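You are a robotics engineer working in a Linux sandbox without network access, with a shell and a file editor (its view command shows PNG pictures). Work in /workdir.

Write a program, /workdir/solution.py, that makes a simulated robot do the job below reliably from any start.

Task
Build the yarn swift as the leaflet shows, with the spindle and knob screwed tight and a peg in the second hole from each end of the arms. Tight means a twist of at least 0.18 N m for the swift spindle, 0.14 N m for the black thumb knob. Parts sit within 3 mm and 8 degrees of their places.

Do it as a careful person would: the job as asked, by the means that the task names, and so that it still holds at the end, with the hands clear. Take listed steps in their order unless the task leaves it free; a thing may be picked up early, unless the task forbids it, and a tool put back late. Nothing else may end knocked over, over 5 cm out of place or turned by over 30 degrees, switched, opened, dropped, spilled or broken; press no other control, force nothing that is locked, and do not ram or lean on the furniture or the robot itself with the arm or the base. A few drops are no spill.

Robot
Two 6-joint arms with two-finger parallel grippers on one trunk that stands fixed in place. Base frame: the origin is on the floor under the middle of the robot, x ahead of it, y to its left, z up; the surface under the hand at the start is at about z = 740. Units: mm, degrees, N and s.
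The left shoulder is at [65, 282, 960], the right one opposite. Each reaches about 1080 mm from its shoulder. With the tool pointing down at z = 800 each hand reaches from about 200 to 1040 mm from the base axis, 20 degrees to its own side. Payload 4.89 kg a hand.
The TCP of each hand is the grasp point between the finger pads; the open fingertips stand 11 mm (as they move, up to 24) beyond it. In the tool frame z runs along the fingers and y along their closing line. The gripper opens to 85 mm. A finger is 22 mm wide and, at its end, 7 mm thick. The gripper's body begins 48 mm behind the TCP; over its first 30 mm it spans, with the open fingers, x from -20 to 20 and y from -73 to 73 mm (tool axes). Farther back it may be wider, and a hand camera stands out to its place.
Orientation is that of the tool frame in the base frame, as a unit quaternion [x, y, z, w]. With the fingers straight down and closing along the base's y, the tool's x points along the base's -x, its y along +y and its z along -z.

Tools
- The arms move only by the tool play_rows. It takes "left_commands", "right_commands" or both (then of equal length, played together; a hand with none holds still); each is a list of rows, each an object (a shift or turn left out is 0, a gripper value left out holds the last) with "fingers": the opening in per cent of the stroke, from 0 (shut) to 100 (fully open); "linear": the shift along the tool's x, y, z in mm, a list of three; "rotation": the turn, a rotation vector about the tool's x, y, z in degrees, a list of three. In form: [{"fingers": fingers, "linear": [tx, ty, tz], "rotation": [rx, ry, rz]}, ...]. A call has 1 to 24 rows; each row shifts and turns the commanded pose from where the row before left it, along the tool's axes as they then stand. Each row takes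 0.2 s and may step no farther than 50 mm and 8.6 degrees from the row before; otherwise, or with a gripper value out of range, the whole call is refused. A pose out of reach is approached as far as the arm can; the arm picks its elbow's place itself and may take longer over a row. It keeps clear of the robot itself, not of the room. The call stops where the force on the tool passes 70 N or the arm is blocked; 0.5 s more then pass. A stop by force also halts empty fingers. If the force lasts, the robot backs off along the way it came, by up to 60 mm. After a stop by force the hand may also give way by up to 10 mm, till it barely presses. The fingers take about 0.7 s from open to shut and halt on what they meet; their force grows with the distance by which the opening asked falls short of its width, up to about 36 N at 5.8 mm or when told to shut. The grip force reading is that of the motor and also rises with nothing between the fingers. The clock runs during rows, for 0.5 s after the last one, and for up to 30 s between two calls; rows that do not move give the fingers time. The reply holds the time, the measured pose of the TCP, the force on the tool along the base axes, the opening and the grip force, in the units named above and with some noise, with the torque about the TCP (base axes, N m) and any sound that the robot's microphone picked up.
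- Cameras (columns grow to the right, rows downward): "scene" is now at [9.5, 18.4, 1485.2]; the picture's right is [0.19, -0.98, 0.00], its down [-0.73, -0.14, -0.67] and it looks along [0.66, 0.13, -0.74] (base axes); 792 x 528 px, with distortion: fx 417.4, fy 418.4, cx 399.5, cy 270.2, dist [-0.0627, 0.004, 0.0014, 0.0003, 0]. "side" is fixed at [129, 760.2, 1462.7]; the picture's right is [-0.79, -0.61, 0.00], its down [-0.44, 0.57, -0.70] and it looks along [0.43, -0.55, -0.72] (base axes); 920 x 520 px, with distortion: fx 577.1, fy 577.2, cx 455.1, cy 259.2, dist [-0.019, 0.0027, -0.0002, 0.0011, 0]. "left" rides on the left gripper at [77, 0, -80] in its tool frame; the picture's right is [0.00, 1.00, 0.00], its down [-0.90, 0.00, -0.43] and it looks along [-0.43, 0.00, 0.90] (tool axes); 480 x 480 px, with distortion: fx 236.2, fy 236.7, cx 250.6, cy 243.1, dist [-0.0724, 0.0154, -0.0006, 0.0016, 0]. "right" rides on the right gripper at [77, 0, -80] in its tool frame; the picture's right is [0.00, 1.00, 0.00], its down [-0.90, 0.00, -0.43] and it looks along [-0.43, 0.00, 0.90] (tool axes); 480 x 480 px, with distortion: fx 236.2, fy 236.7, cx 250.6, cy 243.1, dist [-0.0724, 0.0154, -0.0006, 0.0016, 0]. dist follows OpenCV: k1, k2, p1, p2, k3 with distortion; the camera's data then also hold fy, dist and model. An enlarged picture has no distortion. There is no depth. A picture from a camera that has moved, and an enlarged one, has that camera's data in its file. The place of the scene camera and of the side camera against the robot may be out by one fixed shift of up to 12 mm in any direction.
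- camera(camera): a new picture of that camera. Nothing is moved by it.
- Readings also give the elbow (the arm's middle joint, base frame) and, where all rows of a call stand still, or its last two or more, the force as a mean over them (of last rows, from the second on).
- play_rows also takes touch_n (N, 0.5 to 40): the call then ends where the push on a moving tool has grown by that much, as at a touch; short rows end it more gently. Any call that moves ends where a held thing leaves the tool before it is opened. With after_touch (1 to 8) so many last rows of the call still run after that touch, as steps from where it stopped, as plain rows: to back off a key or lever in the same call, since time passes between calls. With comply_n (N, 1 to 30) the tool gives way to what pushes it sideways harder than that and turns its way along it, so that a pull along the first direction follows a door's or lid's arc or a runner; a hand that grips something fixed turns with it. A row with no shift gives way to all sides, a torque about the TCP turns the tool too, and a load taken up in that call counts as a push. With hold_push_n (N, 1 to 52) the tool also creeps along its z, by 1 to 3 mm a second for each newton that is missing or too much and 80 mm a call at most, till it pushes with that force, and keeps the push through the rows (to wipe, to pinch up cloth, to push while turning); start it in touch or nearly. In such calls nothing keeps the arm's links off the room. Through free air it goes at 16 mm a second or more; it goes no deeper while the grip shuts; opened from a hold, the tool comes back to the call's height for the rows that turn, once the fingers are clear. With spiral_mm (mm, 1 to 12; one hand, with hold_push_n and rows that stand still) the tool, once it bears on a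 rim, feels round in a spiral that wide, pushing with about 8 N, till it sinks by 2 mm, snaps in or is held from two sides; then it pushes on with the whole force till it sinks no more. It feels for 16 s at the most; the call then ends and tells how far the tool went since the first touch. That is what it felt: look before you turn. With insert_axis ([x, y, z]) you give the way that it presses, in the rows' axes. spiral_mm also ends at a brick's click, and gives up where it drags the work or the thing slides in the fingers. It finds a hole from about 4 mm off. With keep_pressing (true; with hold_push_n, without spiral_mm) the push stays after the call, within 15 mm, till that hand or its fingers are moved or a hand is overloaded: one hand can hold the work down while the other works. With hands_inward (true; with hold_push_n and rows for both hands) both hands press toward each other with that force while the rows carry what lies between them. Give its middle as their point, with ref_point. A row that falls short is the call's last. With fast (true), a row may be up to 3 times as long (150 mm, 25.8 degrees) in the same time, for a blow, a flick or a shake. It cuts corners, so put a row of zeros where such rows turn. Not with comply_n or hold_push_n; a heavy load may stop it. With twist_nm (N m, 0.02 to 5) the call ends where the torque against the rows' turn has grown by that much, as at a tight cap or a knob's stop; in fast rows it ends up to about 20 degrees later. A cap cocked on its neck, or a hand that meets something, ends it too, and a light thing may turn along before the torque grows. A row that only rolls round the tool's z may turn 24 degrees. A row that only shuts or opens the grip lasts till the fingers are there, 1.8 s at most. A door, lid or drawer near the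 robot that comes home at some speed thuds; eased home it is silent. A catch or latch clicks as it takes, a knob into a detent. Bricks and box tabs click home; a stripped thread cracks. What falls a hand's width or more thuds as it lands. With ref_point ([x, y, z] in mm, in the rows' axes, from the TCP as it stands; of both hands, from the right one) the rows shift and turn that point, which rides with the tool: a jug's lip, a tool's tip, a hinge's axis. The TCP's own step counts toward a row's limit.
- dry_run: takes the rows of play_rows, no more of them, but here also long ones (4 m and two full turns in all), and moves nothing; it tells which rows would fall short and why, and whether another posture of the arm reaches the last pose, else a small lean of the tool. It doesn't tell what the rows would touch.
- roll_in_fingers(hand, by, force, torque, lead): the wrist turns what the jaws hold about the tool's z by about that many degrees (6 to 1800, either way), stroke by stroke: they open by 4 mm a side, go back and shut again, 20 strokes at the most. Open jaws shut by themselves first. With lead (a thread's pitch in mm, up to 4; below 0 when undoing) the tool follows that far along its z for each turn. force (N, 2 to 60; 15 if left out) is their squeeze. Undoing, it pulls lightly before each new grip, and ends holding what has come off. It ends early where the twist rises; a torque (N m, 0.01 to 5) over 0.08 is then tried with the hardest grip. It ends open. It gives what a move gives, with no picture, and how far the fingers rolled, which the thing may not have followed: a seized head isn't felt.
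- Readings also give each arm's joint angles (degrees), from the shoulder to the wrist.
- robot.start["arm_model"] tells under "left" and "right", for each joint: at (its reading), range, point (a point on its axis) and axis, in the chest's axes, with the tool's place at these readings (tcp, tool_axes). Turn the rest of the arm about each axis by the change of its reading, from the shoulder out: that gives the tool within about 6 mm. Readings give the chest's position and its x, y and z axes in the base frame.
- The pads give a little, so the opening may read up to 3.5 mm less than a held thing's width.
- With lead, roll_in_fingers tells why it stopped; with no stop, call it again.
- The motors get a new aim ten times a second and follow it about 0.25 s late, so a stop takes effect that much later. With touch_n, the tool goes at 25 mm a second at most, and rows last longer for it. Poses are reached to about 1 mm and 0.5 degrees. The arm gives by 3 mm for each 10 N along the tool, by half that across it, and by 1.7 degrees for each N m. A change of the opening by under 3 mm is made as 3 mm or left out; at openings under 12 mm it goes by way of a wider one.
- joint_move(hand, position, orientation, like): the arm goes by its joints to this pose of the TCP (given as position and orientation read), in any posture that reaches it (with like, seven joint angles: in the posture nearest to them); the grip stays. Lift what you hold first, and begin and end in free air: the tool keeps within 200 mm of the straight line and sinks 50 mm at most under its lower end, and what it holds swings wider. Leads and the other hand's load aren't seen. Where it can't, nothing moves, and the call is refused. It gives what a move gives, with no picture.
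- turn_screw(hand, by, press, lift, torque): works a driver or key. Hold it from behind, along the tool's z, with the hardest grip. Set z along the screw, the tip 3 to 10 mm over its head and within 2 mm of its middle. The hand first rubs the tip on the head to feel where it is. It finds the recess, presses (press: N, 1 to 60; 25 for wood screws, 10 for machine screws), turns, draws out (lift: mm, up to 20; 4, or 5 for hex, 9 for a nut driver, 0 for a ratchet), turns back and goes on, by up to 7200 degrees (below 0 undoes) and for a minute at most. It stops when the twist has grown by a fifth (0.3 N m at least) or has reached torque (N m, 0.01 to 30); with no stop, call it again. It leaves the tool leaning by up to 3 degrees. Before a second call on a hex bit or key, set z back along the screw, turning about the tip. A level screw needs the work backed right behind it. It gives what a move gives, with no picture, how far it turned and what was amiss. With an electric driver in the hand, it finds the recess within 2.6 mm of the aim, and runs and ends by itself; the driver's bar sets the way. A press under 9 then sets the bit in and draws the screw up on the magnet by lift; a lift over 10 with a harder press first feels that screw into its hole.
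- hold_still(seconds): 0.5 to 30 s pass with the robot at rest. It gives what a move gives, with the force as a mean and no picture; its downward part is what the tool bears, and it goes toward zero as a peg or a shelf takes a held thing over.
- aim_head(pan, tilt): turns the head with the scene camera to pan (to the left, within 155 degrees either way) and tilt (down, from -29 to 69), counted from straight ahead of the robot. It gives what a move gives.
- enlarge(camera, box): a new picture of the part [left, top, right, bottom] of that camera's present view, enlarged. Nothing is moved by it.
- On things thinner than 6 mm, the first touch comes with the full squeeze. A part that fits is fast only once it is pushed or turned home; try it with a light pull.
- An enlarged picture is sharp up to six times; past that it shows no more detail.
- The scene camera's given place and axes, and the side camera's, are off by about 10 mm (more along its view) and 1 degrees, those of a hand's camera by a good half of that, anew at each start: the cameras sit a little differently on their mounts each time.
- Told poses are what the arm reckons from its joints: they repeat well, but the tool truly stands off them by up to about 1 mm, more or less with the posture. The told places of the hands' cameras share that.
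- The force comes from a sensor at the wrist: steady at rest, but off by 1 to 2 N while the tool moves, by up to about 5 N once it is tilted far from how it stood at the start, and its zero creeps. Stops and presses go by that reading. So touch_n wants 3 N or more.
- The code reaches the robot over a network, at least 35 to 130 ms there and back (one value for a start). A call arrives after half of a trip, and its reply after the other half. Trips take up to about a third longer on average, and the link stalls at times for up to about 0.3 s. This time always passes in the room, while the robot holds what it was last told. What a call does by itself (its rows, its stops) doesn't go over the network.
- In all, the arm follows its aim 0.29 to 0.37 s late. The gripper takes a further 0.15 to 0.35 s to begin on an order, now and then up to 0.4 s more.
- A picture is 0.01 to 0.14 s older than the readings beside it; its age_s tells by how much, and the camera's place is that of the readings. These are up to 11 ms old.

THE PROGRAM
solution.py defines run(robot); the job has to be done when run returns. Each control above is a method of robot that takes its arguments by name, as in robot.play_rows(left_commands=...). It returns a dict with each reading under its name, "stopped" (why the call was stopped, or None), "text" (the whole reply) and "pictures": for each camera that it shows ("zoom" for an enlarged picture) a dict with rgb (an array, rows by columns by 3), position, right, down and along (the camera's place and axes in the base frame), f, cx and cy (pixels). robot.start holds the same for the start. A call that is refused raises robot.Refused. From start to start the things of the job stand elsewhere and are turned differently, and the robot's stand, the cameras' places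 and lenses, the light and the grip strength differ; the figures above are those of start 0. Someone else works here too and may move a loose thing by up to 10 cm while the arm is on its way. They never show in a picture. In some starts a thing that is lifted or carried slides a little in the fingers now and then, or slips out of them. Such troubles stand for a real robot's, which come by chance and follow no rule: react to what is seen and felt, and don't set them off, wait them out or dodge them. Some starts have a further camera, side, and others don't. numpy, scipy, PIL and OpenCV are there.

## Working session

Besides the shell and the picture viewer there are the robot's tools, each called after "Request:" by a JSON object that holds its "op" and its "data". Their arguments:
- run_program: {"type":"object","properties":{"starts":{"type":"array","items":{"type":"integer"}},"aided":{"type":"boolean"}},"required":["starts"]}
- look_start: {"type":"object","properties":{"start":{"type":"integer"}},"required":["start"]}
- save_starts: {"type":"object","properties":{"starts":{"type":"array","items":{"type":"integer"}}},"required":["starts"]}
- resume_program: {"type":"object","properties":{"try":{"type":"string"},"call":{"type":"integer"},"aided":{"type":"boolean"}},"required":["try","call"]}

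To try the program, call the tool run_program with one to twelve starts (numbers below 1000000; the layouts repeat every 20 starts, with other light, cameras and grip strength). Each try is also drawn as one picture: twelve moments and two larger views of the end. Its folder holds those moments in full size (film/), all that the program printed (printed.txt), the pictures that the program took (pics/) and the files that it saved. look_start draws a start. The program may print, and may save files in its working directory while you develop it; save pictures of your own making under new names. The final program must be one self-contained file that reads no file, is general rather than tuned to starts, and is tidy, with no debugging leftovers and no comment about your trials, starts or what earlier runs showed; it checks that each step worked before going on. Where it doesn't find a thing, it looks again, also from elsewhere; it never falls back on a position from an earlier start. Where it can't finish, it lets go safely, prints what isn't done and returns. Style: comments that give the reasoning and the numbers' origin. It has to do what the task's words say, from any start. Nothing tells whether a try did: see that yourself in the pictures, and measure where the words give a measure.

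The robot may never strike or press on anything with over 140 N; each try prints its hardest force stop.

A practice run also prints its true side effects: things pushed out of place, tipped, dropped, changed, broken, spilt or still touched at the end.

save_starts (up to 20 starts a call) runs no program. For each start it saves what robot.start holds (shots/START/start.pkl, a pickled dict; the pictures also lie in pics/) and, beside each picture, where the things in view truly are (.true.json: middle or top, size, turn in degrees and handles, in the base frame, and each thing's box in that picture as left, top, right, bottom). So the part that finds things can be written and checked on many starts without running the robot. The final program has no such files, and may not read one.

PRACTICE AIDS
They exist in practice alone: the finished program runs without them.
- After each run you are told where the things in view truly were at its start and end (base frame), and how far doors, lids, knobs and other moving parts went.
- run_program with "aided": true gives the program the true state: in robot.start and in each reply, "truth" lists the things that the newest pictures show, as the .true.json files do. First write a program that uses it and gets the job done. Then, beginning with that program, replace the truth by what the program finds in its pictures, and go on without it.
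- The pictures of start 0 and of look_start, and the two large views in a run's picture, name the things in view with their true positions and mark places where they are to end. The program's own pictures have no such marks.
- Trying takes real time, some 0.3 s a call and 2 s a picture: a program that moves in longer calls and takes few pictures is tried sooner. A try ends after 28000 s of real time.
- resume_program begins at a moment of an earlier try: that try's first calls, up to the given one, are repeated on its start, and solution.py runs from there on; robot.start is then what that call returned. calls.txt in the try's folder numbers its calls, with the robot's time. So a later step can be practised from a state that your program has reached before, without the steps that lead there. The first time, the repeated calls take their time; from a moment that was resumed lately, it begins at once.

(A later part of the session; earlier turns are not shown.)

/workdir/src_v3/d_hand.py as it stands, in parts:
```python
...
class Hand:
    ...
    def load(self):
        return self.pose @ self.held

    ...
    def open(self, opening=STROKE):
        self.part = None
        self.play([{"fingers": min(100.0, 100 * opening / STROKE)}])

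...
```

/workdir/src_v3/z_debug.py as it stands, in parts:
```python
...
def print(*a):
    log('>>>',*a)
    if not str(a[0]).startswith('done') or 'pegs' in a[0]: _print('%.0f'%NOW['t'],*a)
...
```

Request:
{"op": "run_program", "data": {"starts": [4,0,2,9,6,8], "aided": true}}

```text
start 4: the program ran to its end; ended at 1481 s after 1033 calls; force stops 0; side effects: none; picture: runs/023_start4/film.png
truly, at the start (base frame, mm): notched swift foot middle [577.0, 71.0, 752.0], turned -180.0 degrees; swift cross foot middle [508.0, 221.0, 758.0], turned -15.0 degrees; wooden spacer middle [471.0, -400.0, 757.0], turned 170.0 degrees; nylon bearing ring middle [390.0, -301.0, 750.0], turned 23.0 degrees; brass washer middle [517.0, -267.0, 750.0], turned 63.0 degrees; pale swift arm middle [549.0, 375.0, 755.0], turned -15.0 degrees; dark swift arm middle [529.0, 298.0, 755.0], turned -15.0 degrees; yarn peg middle [651.0, -277.0, 800.0], turned -99.0 degrees; yarn peg middle [639.0, -351.0, 800.0], turned -99.0 degrees; yarn peg middle [626.0, -425.0, 800.0], turned -99.0 degrees; yarn peg middle [547.0, -412.0, 800.0], turned -99.0 degrees; swift spindle middle [572.0, -264.0, 801.0], turned -99.0 degrees; black thumb knob middle [389.0, -401.0, 756.0], turned -137.0 degrees; parts board middle [525.0, -332.0, 754.0], turned -99.0 degrees; leaflet middle [865.0, 72.0, 873.0], turned -83.0 degrees; parts board middle [529.0, 298.0, 743.0], turned -105.0 degrees
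truly, at the end (base frame, mm): notched swift foot middle [576.0, -4.0, 752.0], turned -147.0 degrees; swift cross foot middle [576.0, -4.0, 752.0], turned -56.0 degrees; wooden spacer middle [576.0, -4.0, 791.0], turned 158.0 degrees; nylon bearing ring middle [576.0, -4.0, 806.0], turned -23.0 degrees; brass washer middle [576.0, -4.0, 833.0], turned 14.0 degrees; pale swift arm middle [576.0, -4.0, 820.0], turned -11.0 degrees; dark swift arm middle [576.0, -4.0, 820.0], turned -103.0 degrees; yarn peg middle [733.0, 242.0, 749.0], turned -4.0 degrees; yarn peg middle [565.0, 128.0, 750.0], turned 16.0 degrees; yarn peg middle [450.0, 21.0, 866.0], turned 94.0 degrees; yarn peg middle [675.0, -81.0, 749.0], turned 14.0 degrees; swift spindle middle [576.0, -4.0, 796.0], turned -125.0 degrees; black thumb knob middle [576.0, -4.0, 849.0], turned -114.0 degrees; parts board middle [525.0, -332.0, 754.0], turned -99.0 degrees; parts board middle [529.0, 298.0, 743.0], turned -105.0 degrees
174 the cross foot stopped 9 mm short; trying again
411 the spindle is tight at 0.36 N m
481 the nylon ring slipped out of the fingers; starting this step again
491 the nylon ring is not in its place
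629 the dark arm is not in its place
910 the thumb knob is tight at 0.31 N m
966 the peg rubs in its hole; trying again
980 the peg rubs in its hole; trying again
1004 the peg rubs in its hole; trying again
1205 the peg rubs in its hole; trying again
1225 the peg rubs in its hole; trying again
1264 the peg is not in its place
1288 the right arm cannot reach its pose; starting this step again
1317 the right arm cannot reach its pose; starting this step again
1345 the right arm cannot reach its pose; starting this step again
1374 the right arm cannot reach its pose; starting this step again
1405 the right arm cannot reach its pose; starting this step again
1437 the right arm cannot reach its pose; starting this step again
1466 the right arm cannot reach its pose; starting this step again
1470 stopped, because the peg could not be fitted
1470 not done: set the four pegs

start 0: the program ran to its end; ended at 1852 s after 1291 calls; force stops 0; side effects: none; picture: runs/023_start0/film.png
truly, at the start (base frame, mm): notched swift foot middle [701.0, 131.0, 752.0], turned 49.0 degrees; swift cross foot middle [693.0, 348.0, 758.0], turned -2.0 degrees; wooden spacer middle [540.0, -159.0, 757.0], turned -29.0 degrees; nylon bearing ring middle [613.0, -129.0, 750.0], turned -13.0 degrees; brass washer middle [552.0, -313.0, 748.0], turned -84.0 degrees; pale swift arm middle [663.0, 550.0, 755.0], turned -25.0 degrees; dark swift arm middle [693.0, 401.0, 755.0], turned 179.0 degrees; yarn peg middle [803.0, -98.0, 800.0], turned -86.0 degrees; yarn peg middle [807.0, -173.0, 800.0], turned -86.0 degrees; yarn peg middle [812.0, -248.0, 800.0], turned -86.0 degrees; yarn peg middle [732.0, -253.0, 800.0], turned -86.0 degrees; swift spindle middle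 [723.0, -103.0, 801.0], turned -86.0 degrees; black thumb knob middle [541.0, -257.0, 756.0], turned 25.0 degrees; parts board middle [692.0, -180.0, 754.0], turned -86.0 degrees; parts board middle [695.0, 428.0, 743.0], turned -92.0 degrees
truly, at the end (base frame, mm): notched swift foot middle [629.0, 110.0, 752.0], turned 36.0 degrees; swift cross foot middle [629.0, 109.0, 752.0], turned -53.0 degrees; wooden spacer middle [629.0, 110.0, 791.0], turned -34.0 degrees; nylon bearing ring middle [629.0, 110.0, 806.0], turned -55.0 degrees; brass washer middle [629.0, 110.0, 833.0], turned -3.0 degrees; pale swift arm middle [629.0, 110.0, 820.0], turned 9.0 degrees; dark swift arm middle [629.0, 110.0, 820.0], turned 99.0 degrees; yarn peg middle [648.0, -17.0, 866.0], turned 75.0 degrees; yarn peg middle [610.0, 236.0, 866.0], turned -45.0 degrees; yarn peg middle [79.0, 182.0, 54.0], turned -109.0 degrees; yarn peg middle [884.0, 109.0, 749.0], turned -117.0 degrees; swift spindle middle [629.0, 110.0, 796.0], turned -113.0 degrees; black thumb knob middle [629.0, 110.0, 849.0], turned 135.0 degrees; parts board middle [695.0, 428.0, 743.0], turned -92.0 degrees
395 the spindle is tight at 0.37 N m
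626 the brass washer stopped 22 mm short; trying again
841 the thumb knob is tight at 0.29 N m
898 the peg rubs in its hole; trying again
931 the peg rubs in its hole; trying again
1016 the peg rubs in its hole; trying again
1115 the peg is not in its place
1270 the peg rubs in its hole; trying again
1568 the peg rubs in its hole; trying again
1686 the peg is no longer where it was seen; starting this step again
1841 done: set the four pegs

start 2: the program ran to its end; ended at 1486 s after 1077 calls; force stops 0; side effects: none; picture: runs/023_start2/film.png
truly, at the start (base frame, mm): notched swift foot middle [676.0, 159.0, 752.0], turned -84.0 degrees; swift cross foot middle [616.0, 430.0, 758.0], turned -8.0 degrees; wooden spacer middle [613.0, -92.0, 757.0], turned -7.0 degrees; nylon bearing ring middle [498.0, -193.0, 750.0], turned -27.0 degrees; brass washer middle [499.0, -87.0, 750.0], turned -78.0 degrees; pale swift arm middle [638.0, 588.0, 755.0], turned -8.0 degrees; dark swift arm middle [627.0, 509.0, 755.0], turned -8.0 degrees; yarn peg middle [746.0, -54.0, 800.0], turned -83.0 degrees; yarn peg middle [756.0, -128.0, 800.0], turned -83.0 degrees; yarn peg middle [765.0, -202.0, 800.0], turned -83.0 degrees; yarn peg middle [685.0, -212.0, 800.0], turned -83.0 degrees; swift spindle middle [667.0, -63.0, 801.0], turned -83.0 degrees; black thumb knob middle [520.0, -285.0, 754.0], turned -168.0 degrees; parts board middle [641.0, -142.0, 754.0], turned -83.0 degrees; parts board middle [627.0, 509.0, 743.0], turned -98.0 degrees; leaflet middle [969.0, 258.0, 873.0], turned -80.0 degrees
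truly, at the end (base frame, mm): notched swift foot middle [606.0, 171.0, 752.0], turned -51.0 degrees; swift cross foot middle [606.0, 172.0, 752.0], turned 40.0 degrees; wooden spacer middle [606.0, 171.0, 791.0], turned -19.0 degrees; nylon bearing ring middle [606.0, 171.0, 806.0], turned -31.0 degrees; brass washer middle [606.0, 171.0, 833.0], turned -79.0 degrees; pale swift arm middle [606.0, 171.0, 820.0], turned -51.0 degrees; dark swift arm middle [606.0, 171.0, 820.0], turned 39.0 degrees; yarn peg middle [706.0, 252.0, 866.0], turned -34.0 degrees; yarn peg middle [525.0, 271.0, 866.0], turned -80.0 degrees; yarn peg middle [687.0, 71.0, 866.0], turned -79.0 degrees; yarn peg middle [506.0, 91.0, 866.0], turned -78.0 degrees; swift spindle middle [606.0, 171.0, 796.0], turned -101.0 degrees; black thumb knob middle [606.0, 171.0, 849.0], turned -78.0 degrees; parts board middle [627.0, 509.0, 743.0], turned -98.0 degrees
172 the cross foot stopped 22 mm short; trying again
388 the spindle is not tight yet
429 the spindle is tight at 0.25 N m
876 the thumb knob is tight at 0.26 N m
947 the peg rubs in its hole; trying again
967 the peg rubs in its hole; trying again
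987 the peg rubs in its hole; trying again
1007 the peg rubs in its hole; trying again
1026 the peg rubs in its hole; trying again
1175 the peg rubs in its hole; trying again
1192 the peg rubs in its hole; trying again
1209 the peg rubs in its hole; trying again
1230 the peg rubs in its hole; trying again
1250 the peg rubs in its hole; trying again
1320 the peg rubs in its hole; trying again
1336 the peg rubs in its hole; trying again
1352 the peg rubs in its hole; trying again
1379 the peg rubs in its hole; trying again
1400 the peg rubs in its hole; trying again
1413 the peg rubs in its hole; trying again
1432 the peg rubs in its hole; trying again
1476 done: set the four pegs

start 9: the program ran to its end; ended at 5148 s after 3682 calls; force stops 0; side effects: none; picture: runs/023_start9/film.png
truly, at the start (base frame, mm): notched swift foot middle [647.0, 196.0, 752.0], turned -107.0 degrees; swift cross foot middle [642.0, 417.0, 758.0], turned -4.0 degrees; wooden spacer middle [537.0, -114.0, 757.0], turned -158.0 degrees; nylon bearing ring middle [678.0, -29.0, 748.0], turned 80.0 degrees; brass washer middle [479.0, -21.0, 744.0], turned -116.0 degrees; pale swift arm middle [655.0, 577.0, 755.0], turned -4.0 degrees; dark swift arm middle [649.0, 497.0, 755.0], turned -4.0 degrees; yarn peg middle [763.0, -86.0, 800.0], turned -91.0 degrees; yarn peg middle [762.0, -161.0, 800.0], turned -91.0 degrees; yarn peg middle [761.0, -236.0, 800.0], turned -91.0 degrees; yarn peg middle [681.0, -235.0, 800.0], turned -91.0 degrees; swift spindle middle [683.0, -85.0, 801.0], turned -91.0 degrees; black thumb knob middle [482.0, -245.0, 755.0], turned 145.0 degrees; parts board middle [647.0, -159.0, 754.0], turned -91.0 degrees; parts board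 middle [649.0, 497.0, 743.0], turned -94.0 degrees; leaflet middle [965.0, 318.0, 873.0], turned -93.0 degrees
truly, at the end (base frame, mm): notched swift foot middle [607.0, 174.0, 752.0], turned -149.0 degrees; swift cross foot middle [607.0, 174.0, 752.0], turned -58.0 degrees; wooden spacer middle [607.0, 174.0, 791.0], turned -175.0 degrees; nylon bearing ring middle [607.0, 174.0, 806.0], turned 22.0 degrees; brass washer middle [607.0, 174.0, 833.0], turned -97.0 degrees; pale swift arm middle [608.0, 175.0, 820.0], turned 34.0 degrees; dark swift arm middle [607.0, 175.0, 820.0], turned -57.0 degrees; yarn peg middle [618.0, 253.0, 758.0], turned -132.0 degrees; yarn peg middle [537.0, 282.0, 866.0], turned -46.0 degrees; yarn peg middle [501.0, 104.0, 866.0], turned -89.0 degrees; yarn peg middle [714.0, 246.0, 866.0], turned 59.0 degrees; swift spindle middle [607.0, 174.0, 796.0], turned -120.0 degrees; black thumb knob middle [607.0, 174.0, 849.0], turned -102.0 degrees; parts board middle [649.0, 497.0, 743.0], turned -94.0 degrees
 is not in its place
3382 the peg rubs in its hole; trying again
3403 the peg rubs in its hole; trying again
3436 the peg rubs in its hole; trying again
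3470 the peg rubs in its hole; trying again
3494 the peg rubs in its hole; trying again
3568 the peg lies so that it cannot be taken; starting this step again
3683 the peg rubs in its hole; trying again
3699 the peg rubs in its hole; trying again
3720 the peg rubs in its hole; trying again
3736 the peg rubs in its hole; trying again
3755 the peg rubs in its hole; trying again
3782 the peg rubs in its hole; trying again
3801 the peg rubs in its hole; trying again
3819 the peg rubs in its hole; trying again
3824 the peg does not go in; starting this step again
3851 the peg is not in its place
4012 the peg rubs in its hole; trying again
4034 the peg rubs in its hole; trying again
4049 the peg rubs in its hole; trying again
4080 the peg rubs in its hole; trying again
4102 the peg rubs in its hole; trying again
4133 the peg rubs in its hole; trying again
4162 the peg rubs in its hole; trying again
4191 the peg rubs in its hole; trying again
4196 the peg does not go in; starting this step again
4222 the peg is not in its place
4327 the peg rubs in its hole; trying again
4352 the peg rubs in its hole; trying again
4370 the peg rubs in its hole; trying again
4392 the peg rubs in its hole; trying again
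4417 the peg rubs in its hole; trying again
4449 the peg rubs in its hole; trying again
4475 the peg rubs in its hole; trying again
4504 the peg rubs in its hole; trying again
4509 the peg does not go in; starting this step again
4538 the peg is not in its place
4625 the peg rubs in its hole; trying again
4652 the peg rubs in its hole; trying again
4794 the peg rubs in its hole; trying again
4810 the peg rubs in its hole; trying again
4848 the peg rubs in its hole; trying again
4909 the peg lies so that it cannot be taken; starting this step again
4936 the peg lies so that it cannot be taken; starting this step again
4962 the peg lies so that it cannot be taken; starting this step again
4987 the peg lies so that it cannot be taken; starting this step again
5054 the peg lies so that it cannot be taken; starting this step again
5086 the peg lies so that it cannot be taken; starting this step again
5108 the peg lies so that it cannot be taken; starting this step again
5131 the peg lies so that it cannot be taken; starting this step again
5135 stopped, because the peg could not be fitted
5135 not done: set the four pegs

start 6: the program ran to its end; ended at 1257 s after 854 calls; force stops 0; side effects: none; picture: runs/023_start6/film.png
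truly, at the start (base frame, mm): notched swift foot middle [572.0, 147.0, 752.0], turned -23.0 degrees; swift cross foot middle [547.0, 298.0, 758.0], turned -16.0 degrees; wooden spacer middle [426.0, -376.0, 751.0], turned 88.0 degrees; nylon bearing ring middle [525.0, -215.0, 750.0], turned -39.0 degrees; brass washer middle [435.0, -173.0, 750.0], turned 90.0 degrees; pale swift arm middle [552.0, 484.0, 755.0], turned -10.0 degrees; dark swift arm middle [589.0, 384.0, 755.0], turned -1.0 degrees; yarn peg middle [702.0, -159.0, 800.0], turned -88.0 degrees; yarn peg middle [704.0, -234.0, 800.0], turned -88.0 degrees; yarn peg middle [707.0, -309.0, 800.0], turned -88.0 degrees; yarn peg middle [627.0, -312.0, 800.0], turned -88.0 degrees; swift spindle middle [622.0, -162.0, 801.0], turned -88.0 degrees; black thumb knob middle [434.0, -272.0, 756.0], turned 49.0 degrees; parts board middle [589.0, 384.0, 743.0], turned -91.0 degrees; parts board middle [589.0, -238.0, 754.0], turned -88.0 degrees; leaflet middle [922.0, 124.0, 873.0], turned -81.0 degrees
truly, at the end (base frame, mm): notched swift foot middle [574.0, 68.0, 752.0], turned -48.0 degrees; swift cross foot middle [574.0, 68.0, 752.0], turned 43.0 degrees; wooden spacer middle [573.0, 67.0, 791.0], turned 76.0 degrees; nylon bearing ring middle [573.0, 68.0, 806.0], turned -42.0 degrees; brass washer middle [573.0, 67.0, 833.0], turned 88.0 degrees; pale swift arm middle [574.0, 68.0, 820.0], turned -49.0 degrees; dark swift arm middle [574.0, 68.0, 820.0], turned 42.0 degrees; yarn peg middle [670.0, 153.0, 866.0], turned -87.0 degrees; yarn peg middle [491.0, 165.0, 866.0], turned -87.0 degrees; yarn peg middle [657.0, -30.0, 866.0], turned -87.0 degrees; yarn peg middle [478.0, -17.0,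 866.0], turned -87.0 degrees; swift spindle middle [574.0, 68.0, 796.0], turned -104.0 degrees; black thumb knob middle [574.0, 68.0, 849.0], turned 157.0 degrees; parts board middle [589.0, 384.0, 743.0], turned -91.0 degrees; parts board middle [589.0, -238.0, 754.0], turned -88.0 degrees
385 the spindle is not tight yet
427 the spindle is tight at 0.27 N m
886 the thumb knob is tight at 0.23 N m
943 the peg rubs in its hole; trying again
964 the peg rubs in its hole; trying again
984 the peg rubs in its hole; trying again
1125 the peg rubs in its hole; trying again
1202 the peg rubs in its hole; trying again
1246 done: set the four pegs

start 8: the program ran to its end; ended at 2090 s after 1458 calls; force stops 0; side effects: swift peg1 on the floor; picture: runs/023_start8/film.png
truly, at the start (base frame, mm): notched swift foot middle [649.0, 153.0, 752.0], turned -145.0 degrees; swift cross foot middle [645.0, 310.0, 758.0], turned 0.0 degrees; wooden spacer middle [576.0, -383.0, 754.0], turned 105.0 degrees; nylon bearing ring middle [488.0, -225.0, 750.0], turned 44.0 degrees; brass washer middle [561.0, -257.0, 750.0], turned -13.0 degrees; pale swift arm middle [621.0, 524.0, 754.0], turned -14.0 degrees; dark swift arm middle [645.0, 390.0, 755.0], turned 0.0 degrees; yarn peg middle [751.0, -168.0, 800.0], turned -89.0 degrees; yarn peg middle [753.0, -243.0, 800.0], turned -89.0 degrees; yarn peg middle [754.0, -318.0, 800.0], turned -89.0 degrees; yarn peg middle [674.0, -320.0, 800.0], turned -89.0 degrees; swift spindle middle [671.0, -170.0, 801.0], turned -89.0 degrees; black thumb knob middle [518.0, -318.0, 756.0], turned -25.0 degrees; parts board middle [638.0, -246.0, 754.0], turned -89.0 degrees; parts board middle [645.0, 390.0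, 743.0], turned -90.0 degrees
truly, at the end (base frame, mm): notched swift foot middle [581.0, 76.0, 752.0], turned -126.0 degrees; swift cross foot middle [581.0, 76.0, 752.0], turned -36.0 degrees; wooden spacer middle [581.0, 76.0, 791.0], turned 110.0 degrees; nylon bearing ring middle [580.0, 76.0, 806.0], turned 52.0 degrees; brass washer middle [580.0, 76.0, 833.0], turned -12.0 degrees; pale swift arm middle [580.0, 76.0, 820.0], turned 49.0 degrees; dark swift arm middle [580.0, 76.0, 820.0], turned -41.0 degrees; yarn peg middle [484.0, 160.0, 866.0], turned -75.0 degrees; yarn peg middle [313.0, -36.0, 9.0], turned -151.0 degrees; yarn peg middle [167.0, 4.0, 54.0], turned 23.0 degrees; yarn peg middle [699.0, 151.0, 749.0], turned -15.0 degrees; swift spindle middle [581.0, 76.0, 796.0], turned -92.0 degrees; black thumb knob middle [581.0, 76.0, 849.0], turned 94.0 degrees; parts board middle [645.0, 390.0, 743.0], turned -90.0 degrees; parts board middle [638.0, -246.0, 754.0], turned -89.0 degrees
172 the cross foot slipped out of the fingers; starting this step again
262 the spindle stopped 16 mm short; trying again
275 the spindle stopped 16 mm short; trying again
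285 the spindle stopped 16 mm short; trying again
295 the spindle stopped 16 mm short; trying again
470 the spindle is not tight yet
513 the spindle is tight at 0.26 N m
980 the thumb knob is tight at 0.26 N m
1107 the peg rubs in its hole; trying again
1130 the peg rubs in its hole; trying again
1158 the peg rubs in its hole; trying again
1174 the peg rubs in its hole; trying again
1256 the peg rubs in its hole; trying again
1340 the peg rubs in its hole; trying again
1545 the peg rubs in its hole; trying again
1707 the peg rubs in its hole; trying again
1744 the peg rubs in its hole; trying again
1827 the peg lies so that it cannot be taken; starting this step again
1860 the peg lies so that it cannot be taken; starting this step again
1890 the peg lies so that it cannot be taken; starting this step again
1928 the peg lies so that it cannot be taken; starting this step again
1966 the peg lies so that it cannot be taken; starting this step again
1996 the peg lies so that it cannot be taken; starting this step again
2035 the peg lies so that it cannot be taken; starting this step again
2073 the peg lies so that it cannot be taken; starting this step again
2078 stopped, because the peg could not be fitted
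2078 not done: set the four pegs
```

```bash
cd /workdir; awk '$1>=1690' runs/023_start0/log.txt | grep -v spot | cut -c1-170 | grep -v "^.\{12,22\} r {} " | tail -60
```

```text
015: peg 1.8mm off catches on chamfer (2.5 in), tilts arm 3deg with only 1N, then snaps -> other pegs ejected. Plan: precise aim + release at mouth so it drops in.
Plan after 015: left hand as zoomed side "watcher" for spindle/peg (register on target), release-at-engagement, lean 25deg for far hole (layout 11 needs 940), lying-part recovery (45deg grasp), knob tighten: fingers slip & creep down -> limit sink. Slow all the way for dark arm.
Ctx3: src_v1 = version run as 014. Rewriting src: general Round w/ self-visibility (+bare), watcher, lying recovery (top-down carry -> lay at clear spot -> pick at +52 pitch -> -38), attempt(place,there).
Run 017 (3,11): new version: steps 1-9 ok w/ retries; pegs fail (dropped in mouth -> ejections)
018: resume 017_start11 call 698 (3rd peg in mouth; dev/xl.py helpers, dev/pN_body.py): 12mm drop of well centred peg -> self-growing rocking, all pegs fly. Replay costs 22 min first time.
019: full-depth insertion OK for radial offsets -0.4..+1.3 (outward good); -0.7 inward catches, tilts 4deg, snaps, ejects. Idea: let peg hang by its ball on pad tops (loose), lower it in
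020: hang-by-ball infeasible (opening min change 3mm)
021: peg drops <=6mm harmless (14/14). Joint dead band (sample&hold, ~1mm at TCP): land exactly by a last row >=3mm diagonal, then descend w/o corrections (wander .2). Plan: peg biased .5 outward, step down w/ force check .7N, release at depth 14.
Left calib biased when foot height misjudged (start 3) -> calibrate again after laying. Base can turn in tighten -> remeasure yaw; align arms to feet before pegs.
1697.9 c1184   fit#263 inspect peg q 0.13 [648.6 -16.1 752.4] tilt 0.0 yaw 0.0 d [3.5 4.7 5.4] | ERR [  0.6   0.9 -60.6] tilt 0
1701.3 c1187   survey#264 right [ 599.8 -249.2 1181.1]
1708.9 c1192   fit#265 inspect peg q 0.05 [671.8  33.3 745.9] tilt 0.0 yaw 0.0 d [ 0.9  5.3 -1.1] | ERR [ 23.8  50.3 -67.1] tilt 0
1712.3 c1195   survey#266 right [ 479.9  150.2 1079. ]
1716.4 c1199   fit#267 inspect peg q 0.30 [513.9 304.7 743.7] tilt 81.4 yaw -51.5 d [  4.1   3.1 -10.1] | ERR [-10.5  11.6   2.6] tilt 89
1716.4 c1199   fit#268 inspect peg q 0.69 [591.2 212.8 749.4] tilt 89.7 yaw 131.6 d [12.2 -8.5 -4.4] | ERR [-0.9  0.4  0.7] tilt 89
1716.4 c1199   fit#269 inspect peg q 0.30 [513.9 304.8 743.6] tilt 81.3 yaw -51.6 d [  4.1   3.3 -10.2] | ERR [-10.6  11.7   2.6] tilt 89
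1716.4 c1199   fit#270 inspect peg q 0.69 [591.2 212.8 749.4] tilt 89.7 yaw 131.5 d [12.2 -8.5 -4.4] | ERR [-0.9  0.4  0.7] tilt 89
1716.4 c1199   grasp right peg [591.2 212.8 749.4] tilt 89.7 yaw 131.5 tool yaw -48 lean 30 open 31.5 clear 15.8
1722.9 c1202   survey#271 right [ 593.7 -222.2 1069.4]
1722.9 c1202   clear place [ 602. -222.  746.]
1731.3 c1206   fit#272 pick peg q 0.78 [590.9 214.1 749.4] tilt 89.7 yaw 131.4 d [-0.4  1.3  0. ] | ERR [-1.2  1.8  0.7] tilt 89
1739.0 c1212   shut w 17.3 [529.  283.8 769.2]
1754.0 c1218        r {'touch_n': 4} STOP p [ 602.5 -262.6  774.6] yaw 89.8 F [-0.2 -0.9  2.2] Tz -0.01 w 17.3
1761.9 c1223   survey#273 right [ 602.5 -222.9 1069.4]
1766.5 c1227   fit#274 inspect peg q 0.44 [ 595.2 -272.9  751.6] tilt 87.5 yaw 89.3 d [-7.1  1.1 -4.3] | ERR [-6.2  0.1 -0.1] tilt 89
1766.5 c1227   fit#275 inspect peg q 0.75 [ 601.  -167.1  753.9] tilt 88.1 yaw -89.7 d [ 2.   0.9 -1.9] | ERR [-0.7 -0.1  1.7] tilt 89
1766.5 c1227   fit#276 inspect peg q 0.44 [ 595.2 -272.9  751.4] tilt 87.4 yaw 89.3 d [-7.1  1.1 -4.5] | ERR [-6.1  0.1 -0.2] tilt 89
1766.5 c1227   fit#277 inspect peg q 0.74 [ 601.  -167.1  753.9] tilt 88.0 yaw -89.7 d [ 2.   0.9 -2. ] | ERR [-0.7 -0.1  1.7] tilt 89
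1766.5 c1227   grasp right peg [ 601.  -167.1  753.9] tilt 88.1 yaw -89.7 tool yaw -90 lean 52 open 31.5 clear 48.4
1774.9 c1231   fit#278 pick peg q 0.82 [ 601.3 -167.6  753.9] tilt 88.1 yaw -89.3 d [ 0.3 -0.5  0. ] | ERR [-0.1 -0.6  1.7] tilt 89
1781.2 c1235   shut w 14.4 [ 602.9 -245.1  771.7]
1792.2 c1240   fit#279 measure_grip peg q 0.57 [535.8 198.1 852. ] tilt 0.7 yaw -0.3 d [ 0.9  0.9 -1.7] | ERR [-0.3  0.7  0. ] tilt 1
1792.2 c1240   held [34.5  0.2 73.7] axis [-33.9   0.7]
1792.2 c1241   fit#280 aim peg hole q 0.15 [534.5 197.7 829. ] tilt 0.0 yaw 0.0 d [-0.9 -0.1  0. ] | ERR [-74.5 -38.7]
1796.4 c1245   fit#281 check dark arm q 0.12 [627.9 106.1 811. ] tilt 0.0 yaw 129.7 d [ 1.3 -1.9  0. ] | ERR [-1.1 -3.9  0. ] tilt 0 dyaw 30.7
1798.2 c1247   fit#282 check dark arm q 0.54 [628.6 108.9 811. ] tilt 0.0 yaw 98.6 d [1.9 0.9 0. ] | ERR [-0.4 -1.1  0. ] tilt 0 dyaw -0.4
1800.5 c1249   fit#283 measure_grip peg q 0.62 [609.7 235.2 899.2] tilt 0.4 yaw -0.5 d [-0.2  0.2  0.3] | ERR [-0.1  0.6  0.2] tilt 1
1800.5 c1249   held [34.4  0.4 73.4] axis [-34.3   0.8]
1800.5 c1250   fit#284 aim peg hole q 0.86 [610.  236.8 829. ] tilt 0.0 yaw 0.0 d [0.5 1.3 0. ] | ERR [1.  0.4]
1800.5 c1251   fit#285 watch peg hole q 0.71 [609.2 236.5 829.7] tilt 0.0 yaw 0.0 d [-0.7 -0.2  0.7] | ERR [0.3 0.1]
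1800.5 c1251   fit#286 watch peg q 0.66 [608.7 235.2 899. ] tilt 1.5 yaw -0.5 d [-1.   0.  -0.2] | ERR [ 0.   0.6 -0. ] tilt 1
1800.5 c1251   held [35.3  0.4 72.9] axis [-35.3   0.8]
1804.7 c1254        land off [-0.  -0.  -0.1]
1806.6 c1255        lower 829.0 off [ 0.3 -0.   0.4]  [-1.4 -0.4  1.8]
1808.1 c1256        feel [-1.4 -0.2  2.1]
1809.6 c1257        lower 827.0 off [ 0.2 -0.  -0.2]  [-1.8 -0.2  2. ]
1811.1 c1258        feel [-1.8  0.   1.8]
1812.2 c1259        lower 825.7 off [ 0.1 -0.1 -0.5]  [-1.4 -0.3  1.9]
1813.7 c1260        feel [-1.4 -0.1  2. ]
1814.8 c1261        lower 824.4 off [ 0.2  0.1 -0.3]  [-1.8 -0.4  2.4]
1816.4 c1262        feel [-1.6 -0.4  2.5]
1817.7 c1263        lower 822.5 off [0.2 0.1 0.4]  [-1.  -0.3  2.2]
1819.2 c1264        feel [-1.5 -0.5  2.1]
1820.9 c1265        lower 820.0 off [ 0.3  0.1 -0.9]  [-1.5 -0.3  1.8]
1822.4 c1266        feel [-1.3 -0.5  1.9]
1823.9 c1267        lower 817.0 off [0.3 0.2 0.2]  [-1.6  0.   1.8]
1825.4 c1268        feel [-1.7  0.   1.8]
1827.1 c1269        lower 814.5 off [ 0.1 -0.   0.7]  [-1.6 -0.5  2. ]
1828.7 c1270        feel [-1.5 -0.5  1.7]
1831.5 c1273   fit#287 peg_is_in peg q 0.74 [608.8 235.4 813.4] tilt 0.1 yaw 0.0 d [ 0.   0.1 -0.3] | ERR [-1.1 -0.6  0.4] tilt 0
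1834.4 c1276   fit#288 check dark arm q 0.43 [628.4 109.8 811. ] tilt 0.0 yaw 98.5 d [-0.2  0.9  0. ] | ERR [-0.6 -0.2  0. ] tilt 0 dyaw -0.5
1835.6 c1278   fit#289 check pale arm q 0.09 [628.3 110.  811. ] tilt 0.0 yaw 77.4 d [-0.   0.2  0. ] | ERR [-0.7 -0.   0. ] tilt 0 dyaw 68.4
1837.2 c1280   fit#290 check pale arm q 0.44 [628.2 109.4 811. ] tilt 0.0 yaw 98.6 d [-0.2 -0.3  0. ] | ERR [-0.8 -0.6  0. ] tilt 0 dyaw 89.6
1841.4 c1282   fit#291 peg_is_in peg q 0.75 [608.8 235.8 813.6] tilt 0.1 yaw 0.0 d [ 0.5  0.  -0.1] | ERR [-1.1 -0.2  0.6] tilt 0
1841.4 c1283   fit#292 peg_is_in peg q 0.75 [608.9 235.8 813.6] tilt 0.1 yaw 0.0 d [ 0.4  0.  -0.1] | ERR [-1.  -0.2  0.6] tilt 0
1841.4 c1284   fit#293 peg_is_in peg q 0.85 [647.  -17.7 814.5] tilt 0.0 yaw 0.0 d [ 0.6 -0.3  0.8] | ERR [-0.9 -0.7  1.5] tilt 0
1841.4 c1285   fit#294 peg_is_in peg q 0.85 [647.  -17.7 814.5] tilt 0.0 yaw 0.0 d [ 0.5 -0.3  0.8] | ERR [-0.9 -0.7  1.5] tilt 0
1841.4 c1285 >>> done: set the four pegs
1851.6 c1291 real 2325.1018540859222 cpu 101.889236361
```

```bash
cd /workdir && cat > dev/pegtrace.py <<'E'
import sys,glob,pickle,numpy as np
run=sys.argv[1]; last=None
for f in sorted(glob.glob(f'/workdir/runs/{run}/fits*.pkl')):
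    with open(f,'rb') as h:
        while True:
            try: d=pickle.load(h)
            except EOFError: break
            T=d['truth']; P=[t for t in T if 'peg' in t['name'].split()]; A=[t for t in T if 'arm' in t['name'].split()]
            if not any(t['name'].endswith('knob') and t['centre'][2]>845 and t['centre'][2]<851 for t in T) : continue
            s=' '.join('%d,%d,%d/%d'%(*t['centre'],t['tilt']) for t in P)+' | '+' '.join('%s y%d t%d'%(t['name'][:4],t['yaw'],t['tilt']) for t in A)
            if s!=last: print(d['n'],'c%d'%d['views'][-1][2],d['who'],s)
            last=s
E
python3 dev/pegtrace.py 023_start4 | head -60
```

```text
97 c589 check 651,-277,800/0 639,-351,800/0 626,-425,800/0 547,-412,800/0 | pale y33 t0 dark y-56 t0
98 c612 follow_feet 651,-277,800/0 639,-351,800/0 626,-425,800/0 547,-412,800/0 | pale y26 t0 dark y-63 t0
102 c629 check 651,-277,800/0 639,-351,800/0 626,-425,800/0 547,-412,800/0 | pale y33 t0 dark y-57 t0
107 c649 measure_grip 681,63,905/0 639,-351,800/0 626,-425,800/0 547,-412,800/0 | pale y33 t0 dark y-57 t0
111 c664 measure_grip 681,62,907/0 639,-351,800/0 626,-425,800/0 547,-412,800/0 | pale y33 t0 dark y-57 t0
123 c722 peg_is_in 682,63,866/0 639,-351,800/0 626,-425,800/0 547,-412,800/0 | pale y33 t0 dark y-57 t0
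127 c743 measure_grip 682,63,866/0 503,99,908/1 626,-425,800/0 547,-412,800/0 | pale y33 t0 dark y-57 t0
128 c744 aim 682,63,866/0 503,98,907/1 626,-425,800/0 547,-412,800/0 | pale y33 t0 dark y-57 t0
131 c768 peg_is_in 682,63,866/0 505,100,866/0 626,-425,800/0 547,-412,800/0 | pale y33 t0 dark y-57 t0
135 c787 measure_grip 682,63,866/0 505,100,866/0 626,-425,800/0 642,-115,907/1 | pale y33 t0 dark y-57 t0
137 c789 watch 682,63,866/0 505,100,866/0 626,-425,800/0 643,-115,907/1 | pale y33 t0 dark y-57 t0
139 c811 peg_is_in 683,62,866/0 506,101,866/0 626,-425,800/0 643,-116,866/0 | pale y33 t0 dark y-57 t0
143 c830 measure_grip 683,62,866/0 506,101,866/0 465,-79,905/1 643,-116,866/0 | pale y33 t0 dark y-57 t0
147 c847 measure_grip 683,62,866/0 506,101,866/0 466,-80,906/2 643,-116,866/0 | pale y33 t0 dark y-58 t0
152 c865 aim 683,62,866/0 506,101,866/0 466,-80,907/2 643,-116,866/0 | pale y33 t0 dark y-58 t0
155 c890 peg_is_in 696,46,866/6 565,128,750/91 461,-61,868/6 628,-122,867/2 | pale y24 t1 dark y-66 t1
156 c894 peg_is_in 733,242,749/89 565,128,750/91 449,13,867/6 675,-81,749/89 | pale y-9 t0 dark y-101 t0
157 c897 survey 733,242,749/89 565,128,750/91 448,8,866/0 675,-81,749/89 | pale y-5 t0 dark y-96 t0
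170 c927 pick 733,242,749/89 565,128,750/91 448,9,865/1 675,-81,749/89 | pale y-6 t1 dark y-96 t3
171 c935 survey 733,242,749/89 565,128,750/91 448,10,866/0 675,-81,749/89 | pale y-6 t0 dark y-97 t0
177 c946 pick 733,242,749/89 565,128,750/91 449,11,866/0 675,-81,749/89 | pale y-7 t0 dark y-98 t0
178 c954 survey 733,242,749/89 565,128,750/91 450,16,866/0 675,-81,749/89 | pale y-9 t0 dark y-101 t0
199 c1011 survey 733,242,749/89 565,128,750/91 450,21,866/0 675,-81,749/89 | pale y-11 t0 dark y-103 t0
```

```bash
cd /workdir; awk '$1>=1180 && $1<=1290' runs/023_start4/log.txt | grep -v spot | cut -c1-170 | grep -v "^.\{12,22\} r {} " | head -90
```

```text
1184.3 c827   shut w 15.5 [ 627.4 -425.5  816.9]
1189.2 c830   fit#143 measure_grip peg q 0.43 [464.4 -79.  852. ] tilt 1.2 yaw 0.6 d [-1.   0.3 -0.1] | ERR [ 0.   1.  -0.1] tilt 1
1189.2 c830   held [ 1.3  0.4 70. ] axis [-0.4  1.1]
1189.2 c831   fit#144 aim peg hole q 0.68 [467.4 -76.5 829. ] tilt 0.0 yaw 0.0 d [0.1 2.2 0. ] | ERR [-0.3  1.2]
1189.2 c832   fit#145 watch peg hole q 0.26 [470.8 -77.2 830.8] tilt 0.0 yaw 0.0 d [ 3.4 -0.6  1.8] | ERR [3.2 0.5]
1189.2 c832   fit#146 watch peg q 0.69 [465.4 -79.  852.6] tilt 1.4 yaw 0.6 d [1.  0.  0.6] | ERR [1.2 1.  0.6] tilt 1
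1189.2 c832   held [ 0.3  0.4 69.4] axis [-0.6  1.1]
1195.9 c837        land off [ 0.1 -0.   0.1]
1197.8 c838        lower 829.0 off [-0.4 -0.1  0.2]  [-0.8  0.9 -1.9]
1199.3 c839        feel [-0.6  0.9 -1.7]
1200.8 c840        lower 827.0 off [-0.1 -0.2 -0.3]  [-0.5  0.6 -1. ]
1202.3 c841        feel [-0.4  0.4 -1. ]
1203.4 c842        lower 825.7 off [-0.3 -0.3  0. ]  [-0.4  0.9 -1.1]
1204.9 c843        feel [ 0.3  1.1 -1. ]
1204.9 c843 >>> the peg rubs in its hole; trying again
1207.2 c844        lower 831.0 off [-0.1 -0.1 -0.2]  [-0.2  0.9 -1.6]
1208.7 c845        lower 843.0 off [-0.   0.1  0.3]  [-0.4  1.1 -1.8]
1209.6 c847   fit#147 measure_grip peg q 0.45 [466.5 -79.4 853.2] tilt 0.5 yaw -0.1 d [-0.5 -0.5 -0.2] | ERR [0.5 1.1 0.2] tilt 2
1209.6 c847   held [ 0.9 -0.1 69.6] axis [-0.8  1.7]
1209.6 c848   fit#148 aim peg hole q 0.68 [467.4 -76.3 829. ] tilt 0.0 yaw 0.0 d [0.  2.4 0. ] | ERR [-0.3  1.4]
1209.6 c849   fit#149 watch peg hole q 0.25 [470.7 -77.3 831.6] tilt 0.0 yaw 0.0 d [ 3.3 -0.9  2.6] | ERR [3.  0.4]
1209.6 c849   fit#150 watch peg q 0.69 [467.2 -79.4 853.1] tilt 0.5 yaw -0.1 d [ 0.7 -0.  -0. ] | ERR [1.1 1.1 0.1] tilt 2
1209.6 c849   held [ 0.2 -0.1 69.7] axis [-0.8  1.7]
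1215.7 c854        land off [ 0.1  0.2 -0.3]
1217.6 c855        lower 829.0 off [0.  0.3 0.1]  [ 0.   1.2 -1.4]
1219.1 c856        feel [-0.1  1.  -1.6]
1220.4 c857        lower 827.0 off [0.2 0.3 0.3]  [-0.2  0.9 -1.6]
1221.9 c858        feel [-0.4  0.8 -1.4]
1223.2 c859        lower 825.7 off [ 1.   0.2 -0.1]  [-1.6  0.1 -0.8]
1224.7 c860        feel [-1.5  0.4 -0.9]
1224.7 c860 >>> the peg rubs in its hole; trying again
1227.0 c861        lower 831.0 off [ 0.1  0.3 -0. ]  [-0.4  1.2 -2.1]
1228.5 c862        lower 843.0 off [0.2 0.2 0.4]  [-0.5  1.1 -2.2]
1229.4 c864   fit#151 measure_grip peg q 0.44 [466.3 -78.3 852.4] tilt 0.2 yaw -0.2 d [-0.9  0.2 -0.8] | ERR [ 0.2  1.5 -0.6] tilt 2
1229.4 c864   held [ 1.1 -0.  70.5] axis [-0.7  1.5]
1229.4 c865   fit#152 aim peg hole q 0.67 [467.6 -76.3 829. ] tilt 0.0 yaw 0.0 d [0.2 2.4 0. ] | ERR [-0.1  1.4]
1229.4 c866   fit#153 watch peg hole q 0.25 [470.2 -76.6 829.9] tilt 0.0 yaw 0.0 d [ 2.6 -0.3  0.9] | ERR [2.5 1.1]
1229.4 c866   fit#154 watch peg q 0.69 [466.9 -78.4 853.8] tilt 0.2 yaw -0.2 d [ 0.6 -0.   1.4] | ERR [ 1.   1.5 -0.2] tilt 2
1229.4 c866   held [ 0.4 -0.  69. ] axis [-0.9  1.5]
1235.3 c871        land off [ 0.2 -0.2 -0.1]
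1237.2 c872        lower 829.0 off [ 0.  -0.4  0.6]  [-0.6  1.  -1.6]
1238.7 c873        feel [-0.7  1.  -1.5]
1240.2 c874        lower 827.0 off [-0.3  0.7 -0.5]  [-0.7  1.  -1.2]
1241.7 c875        feel [-1.   1.  -1.4]
1242.8 c876        lower 825.7 off [ 0.1  0.5 -0.1]  [-0.6  0.8 -1.7]
1244.3 c877        feel [-0.7  0.8 -1.6]
1245.4 c878        lower 824.4 off [-0.1  0.6  0.2]  [-0.7  0.8 -1.9]
1246.9 c879        feel [-0.8  0.8 -1.8]
1248.4 c880        lower 822.5 off [0.  0.6 0.1]  [-0.3  1.1 -2. ]
1249.9 c881        feel [-0.5  0.8 -1.8]
1251.4 c882        lower 820.0 off [ 0.6  0.7 -0.8]  [-0.4  1.  -1.6]
1252.8 c883        feel [-0.3  1.  -1.6]
1254.4 c884        lower 817.0 off [0.4 0.4 0. ]  [-0.4  1.1 -1.6]
1255.8 c885        feel [-0.4  1.  -1.4]
1257.3 c886        lower 814.5 off [ 0.6  0.5 -0.1]  [ 0.1  1.4 -1.6]
1258.8 c887        feel [-0.4  1.4 -1.5]
1261.6 c890   fit#155 peg_is_in peg q 0.27 [470.4 -75.4 804. ] tilt 3.0 yaw -1.1 d [ 6.1  3.6 -9.9] | ERR [  6.6 -14.4 -11. ] tilt 6
1262.9 c891   TEXT ['heard: thud']
1264.3 c893   TEXT ['heard: thud']
1264.3 c894   fit#156 peg_is_in peg q 0.10 [464.2 -76.9 814.7] tilt 0.0 yaw 0.0 d [-3.2  1.8  1.7] | ERR [ 15.2 -89.9   0.7] tilt 6
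1264.3 c894 >>> the peg is not in its place
1267.6 c897   survey#157 right [ 466.8  -77.4 1070.1]
1272.0 c901   fit#158 inspect peg q 0.29 [587.7  64.5 742.6] tilt 81.4 yaw 109.9 d [  6.1   1.6 -11.9] | ERR [  4.8 -14.2   0.6] tilt 91
1272.0 c901   fit#159 inspect peg q 0.56 [549.5 179.3 750.8] tilt 91.9 yaw -72.8 d [ 0.8 15.6 -3.7] | ERR [ 0.2  0.7 -1. ] tilt 91
1272.0 c901   fit#160 inspect peg q 0.37 [580.2  78.  741.8] tilt 84.8 yaw 105.5 d [ -1.4  15.1 -12.6] | ERR [ 1.   0.9 -3.4] tilt 91
1272.0 c901   fit#161 inspect peg q 0.56 [549.6 179.3 750.6] tilt 91.7 yaw -72.9 d [ 0.9 15.6 -3.8] | ERR [ 0.2  0.6 -1. ] tilt 91
1272.0 c901   grasp right peg [549.5 179.3 750.8] tilt 91.9 yaw -72.8 tool yaw 87 lean 30 open 33.5 clear 13.1
1277.3 c904   survey#162 right [ 544.4 -338.4 1070.1]
1277.3 c904   clear place [ 546. -338.  746.]
1284.9 c908   fit#163 pick peg q 0.58 [549.3 179.5 750.8] tilt 91.9 yaw -73.1 d [-0.2  0.2  0. ] | ERR [-0.3  0.8 -1. ] tilt 91
1287.8 c911 >>> the right arm cannot reach its pose; starting this step again
```

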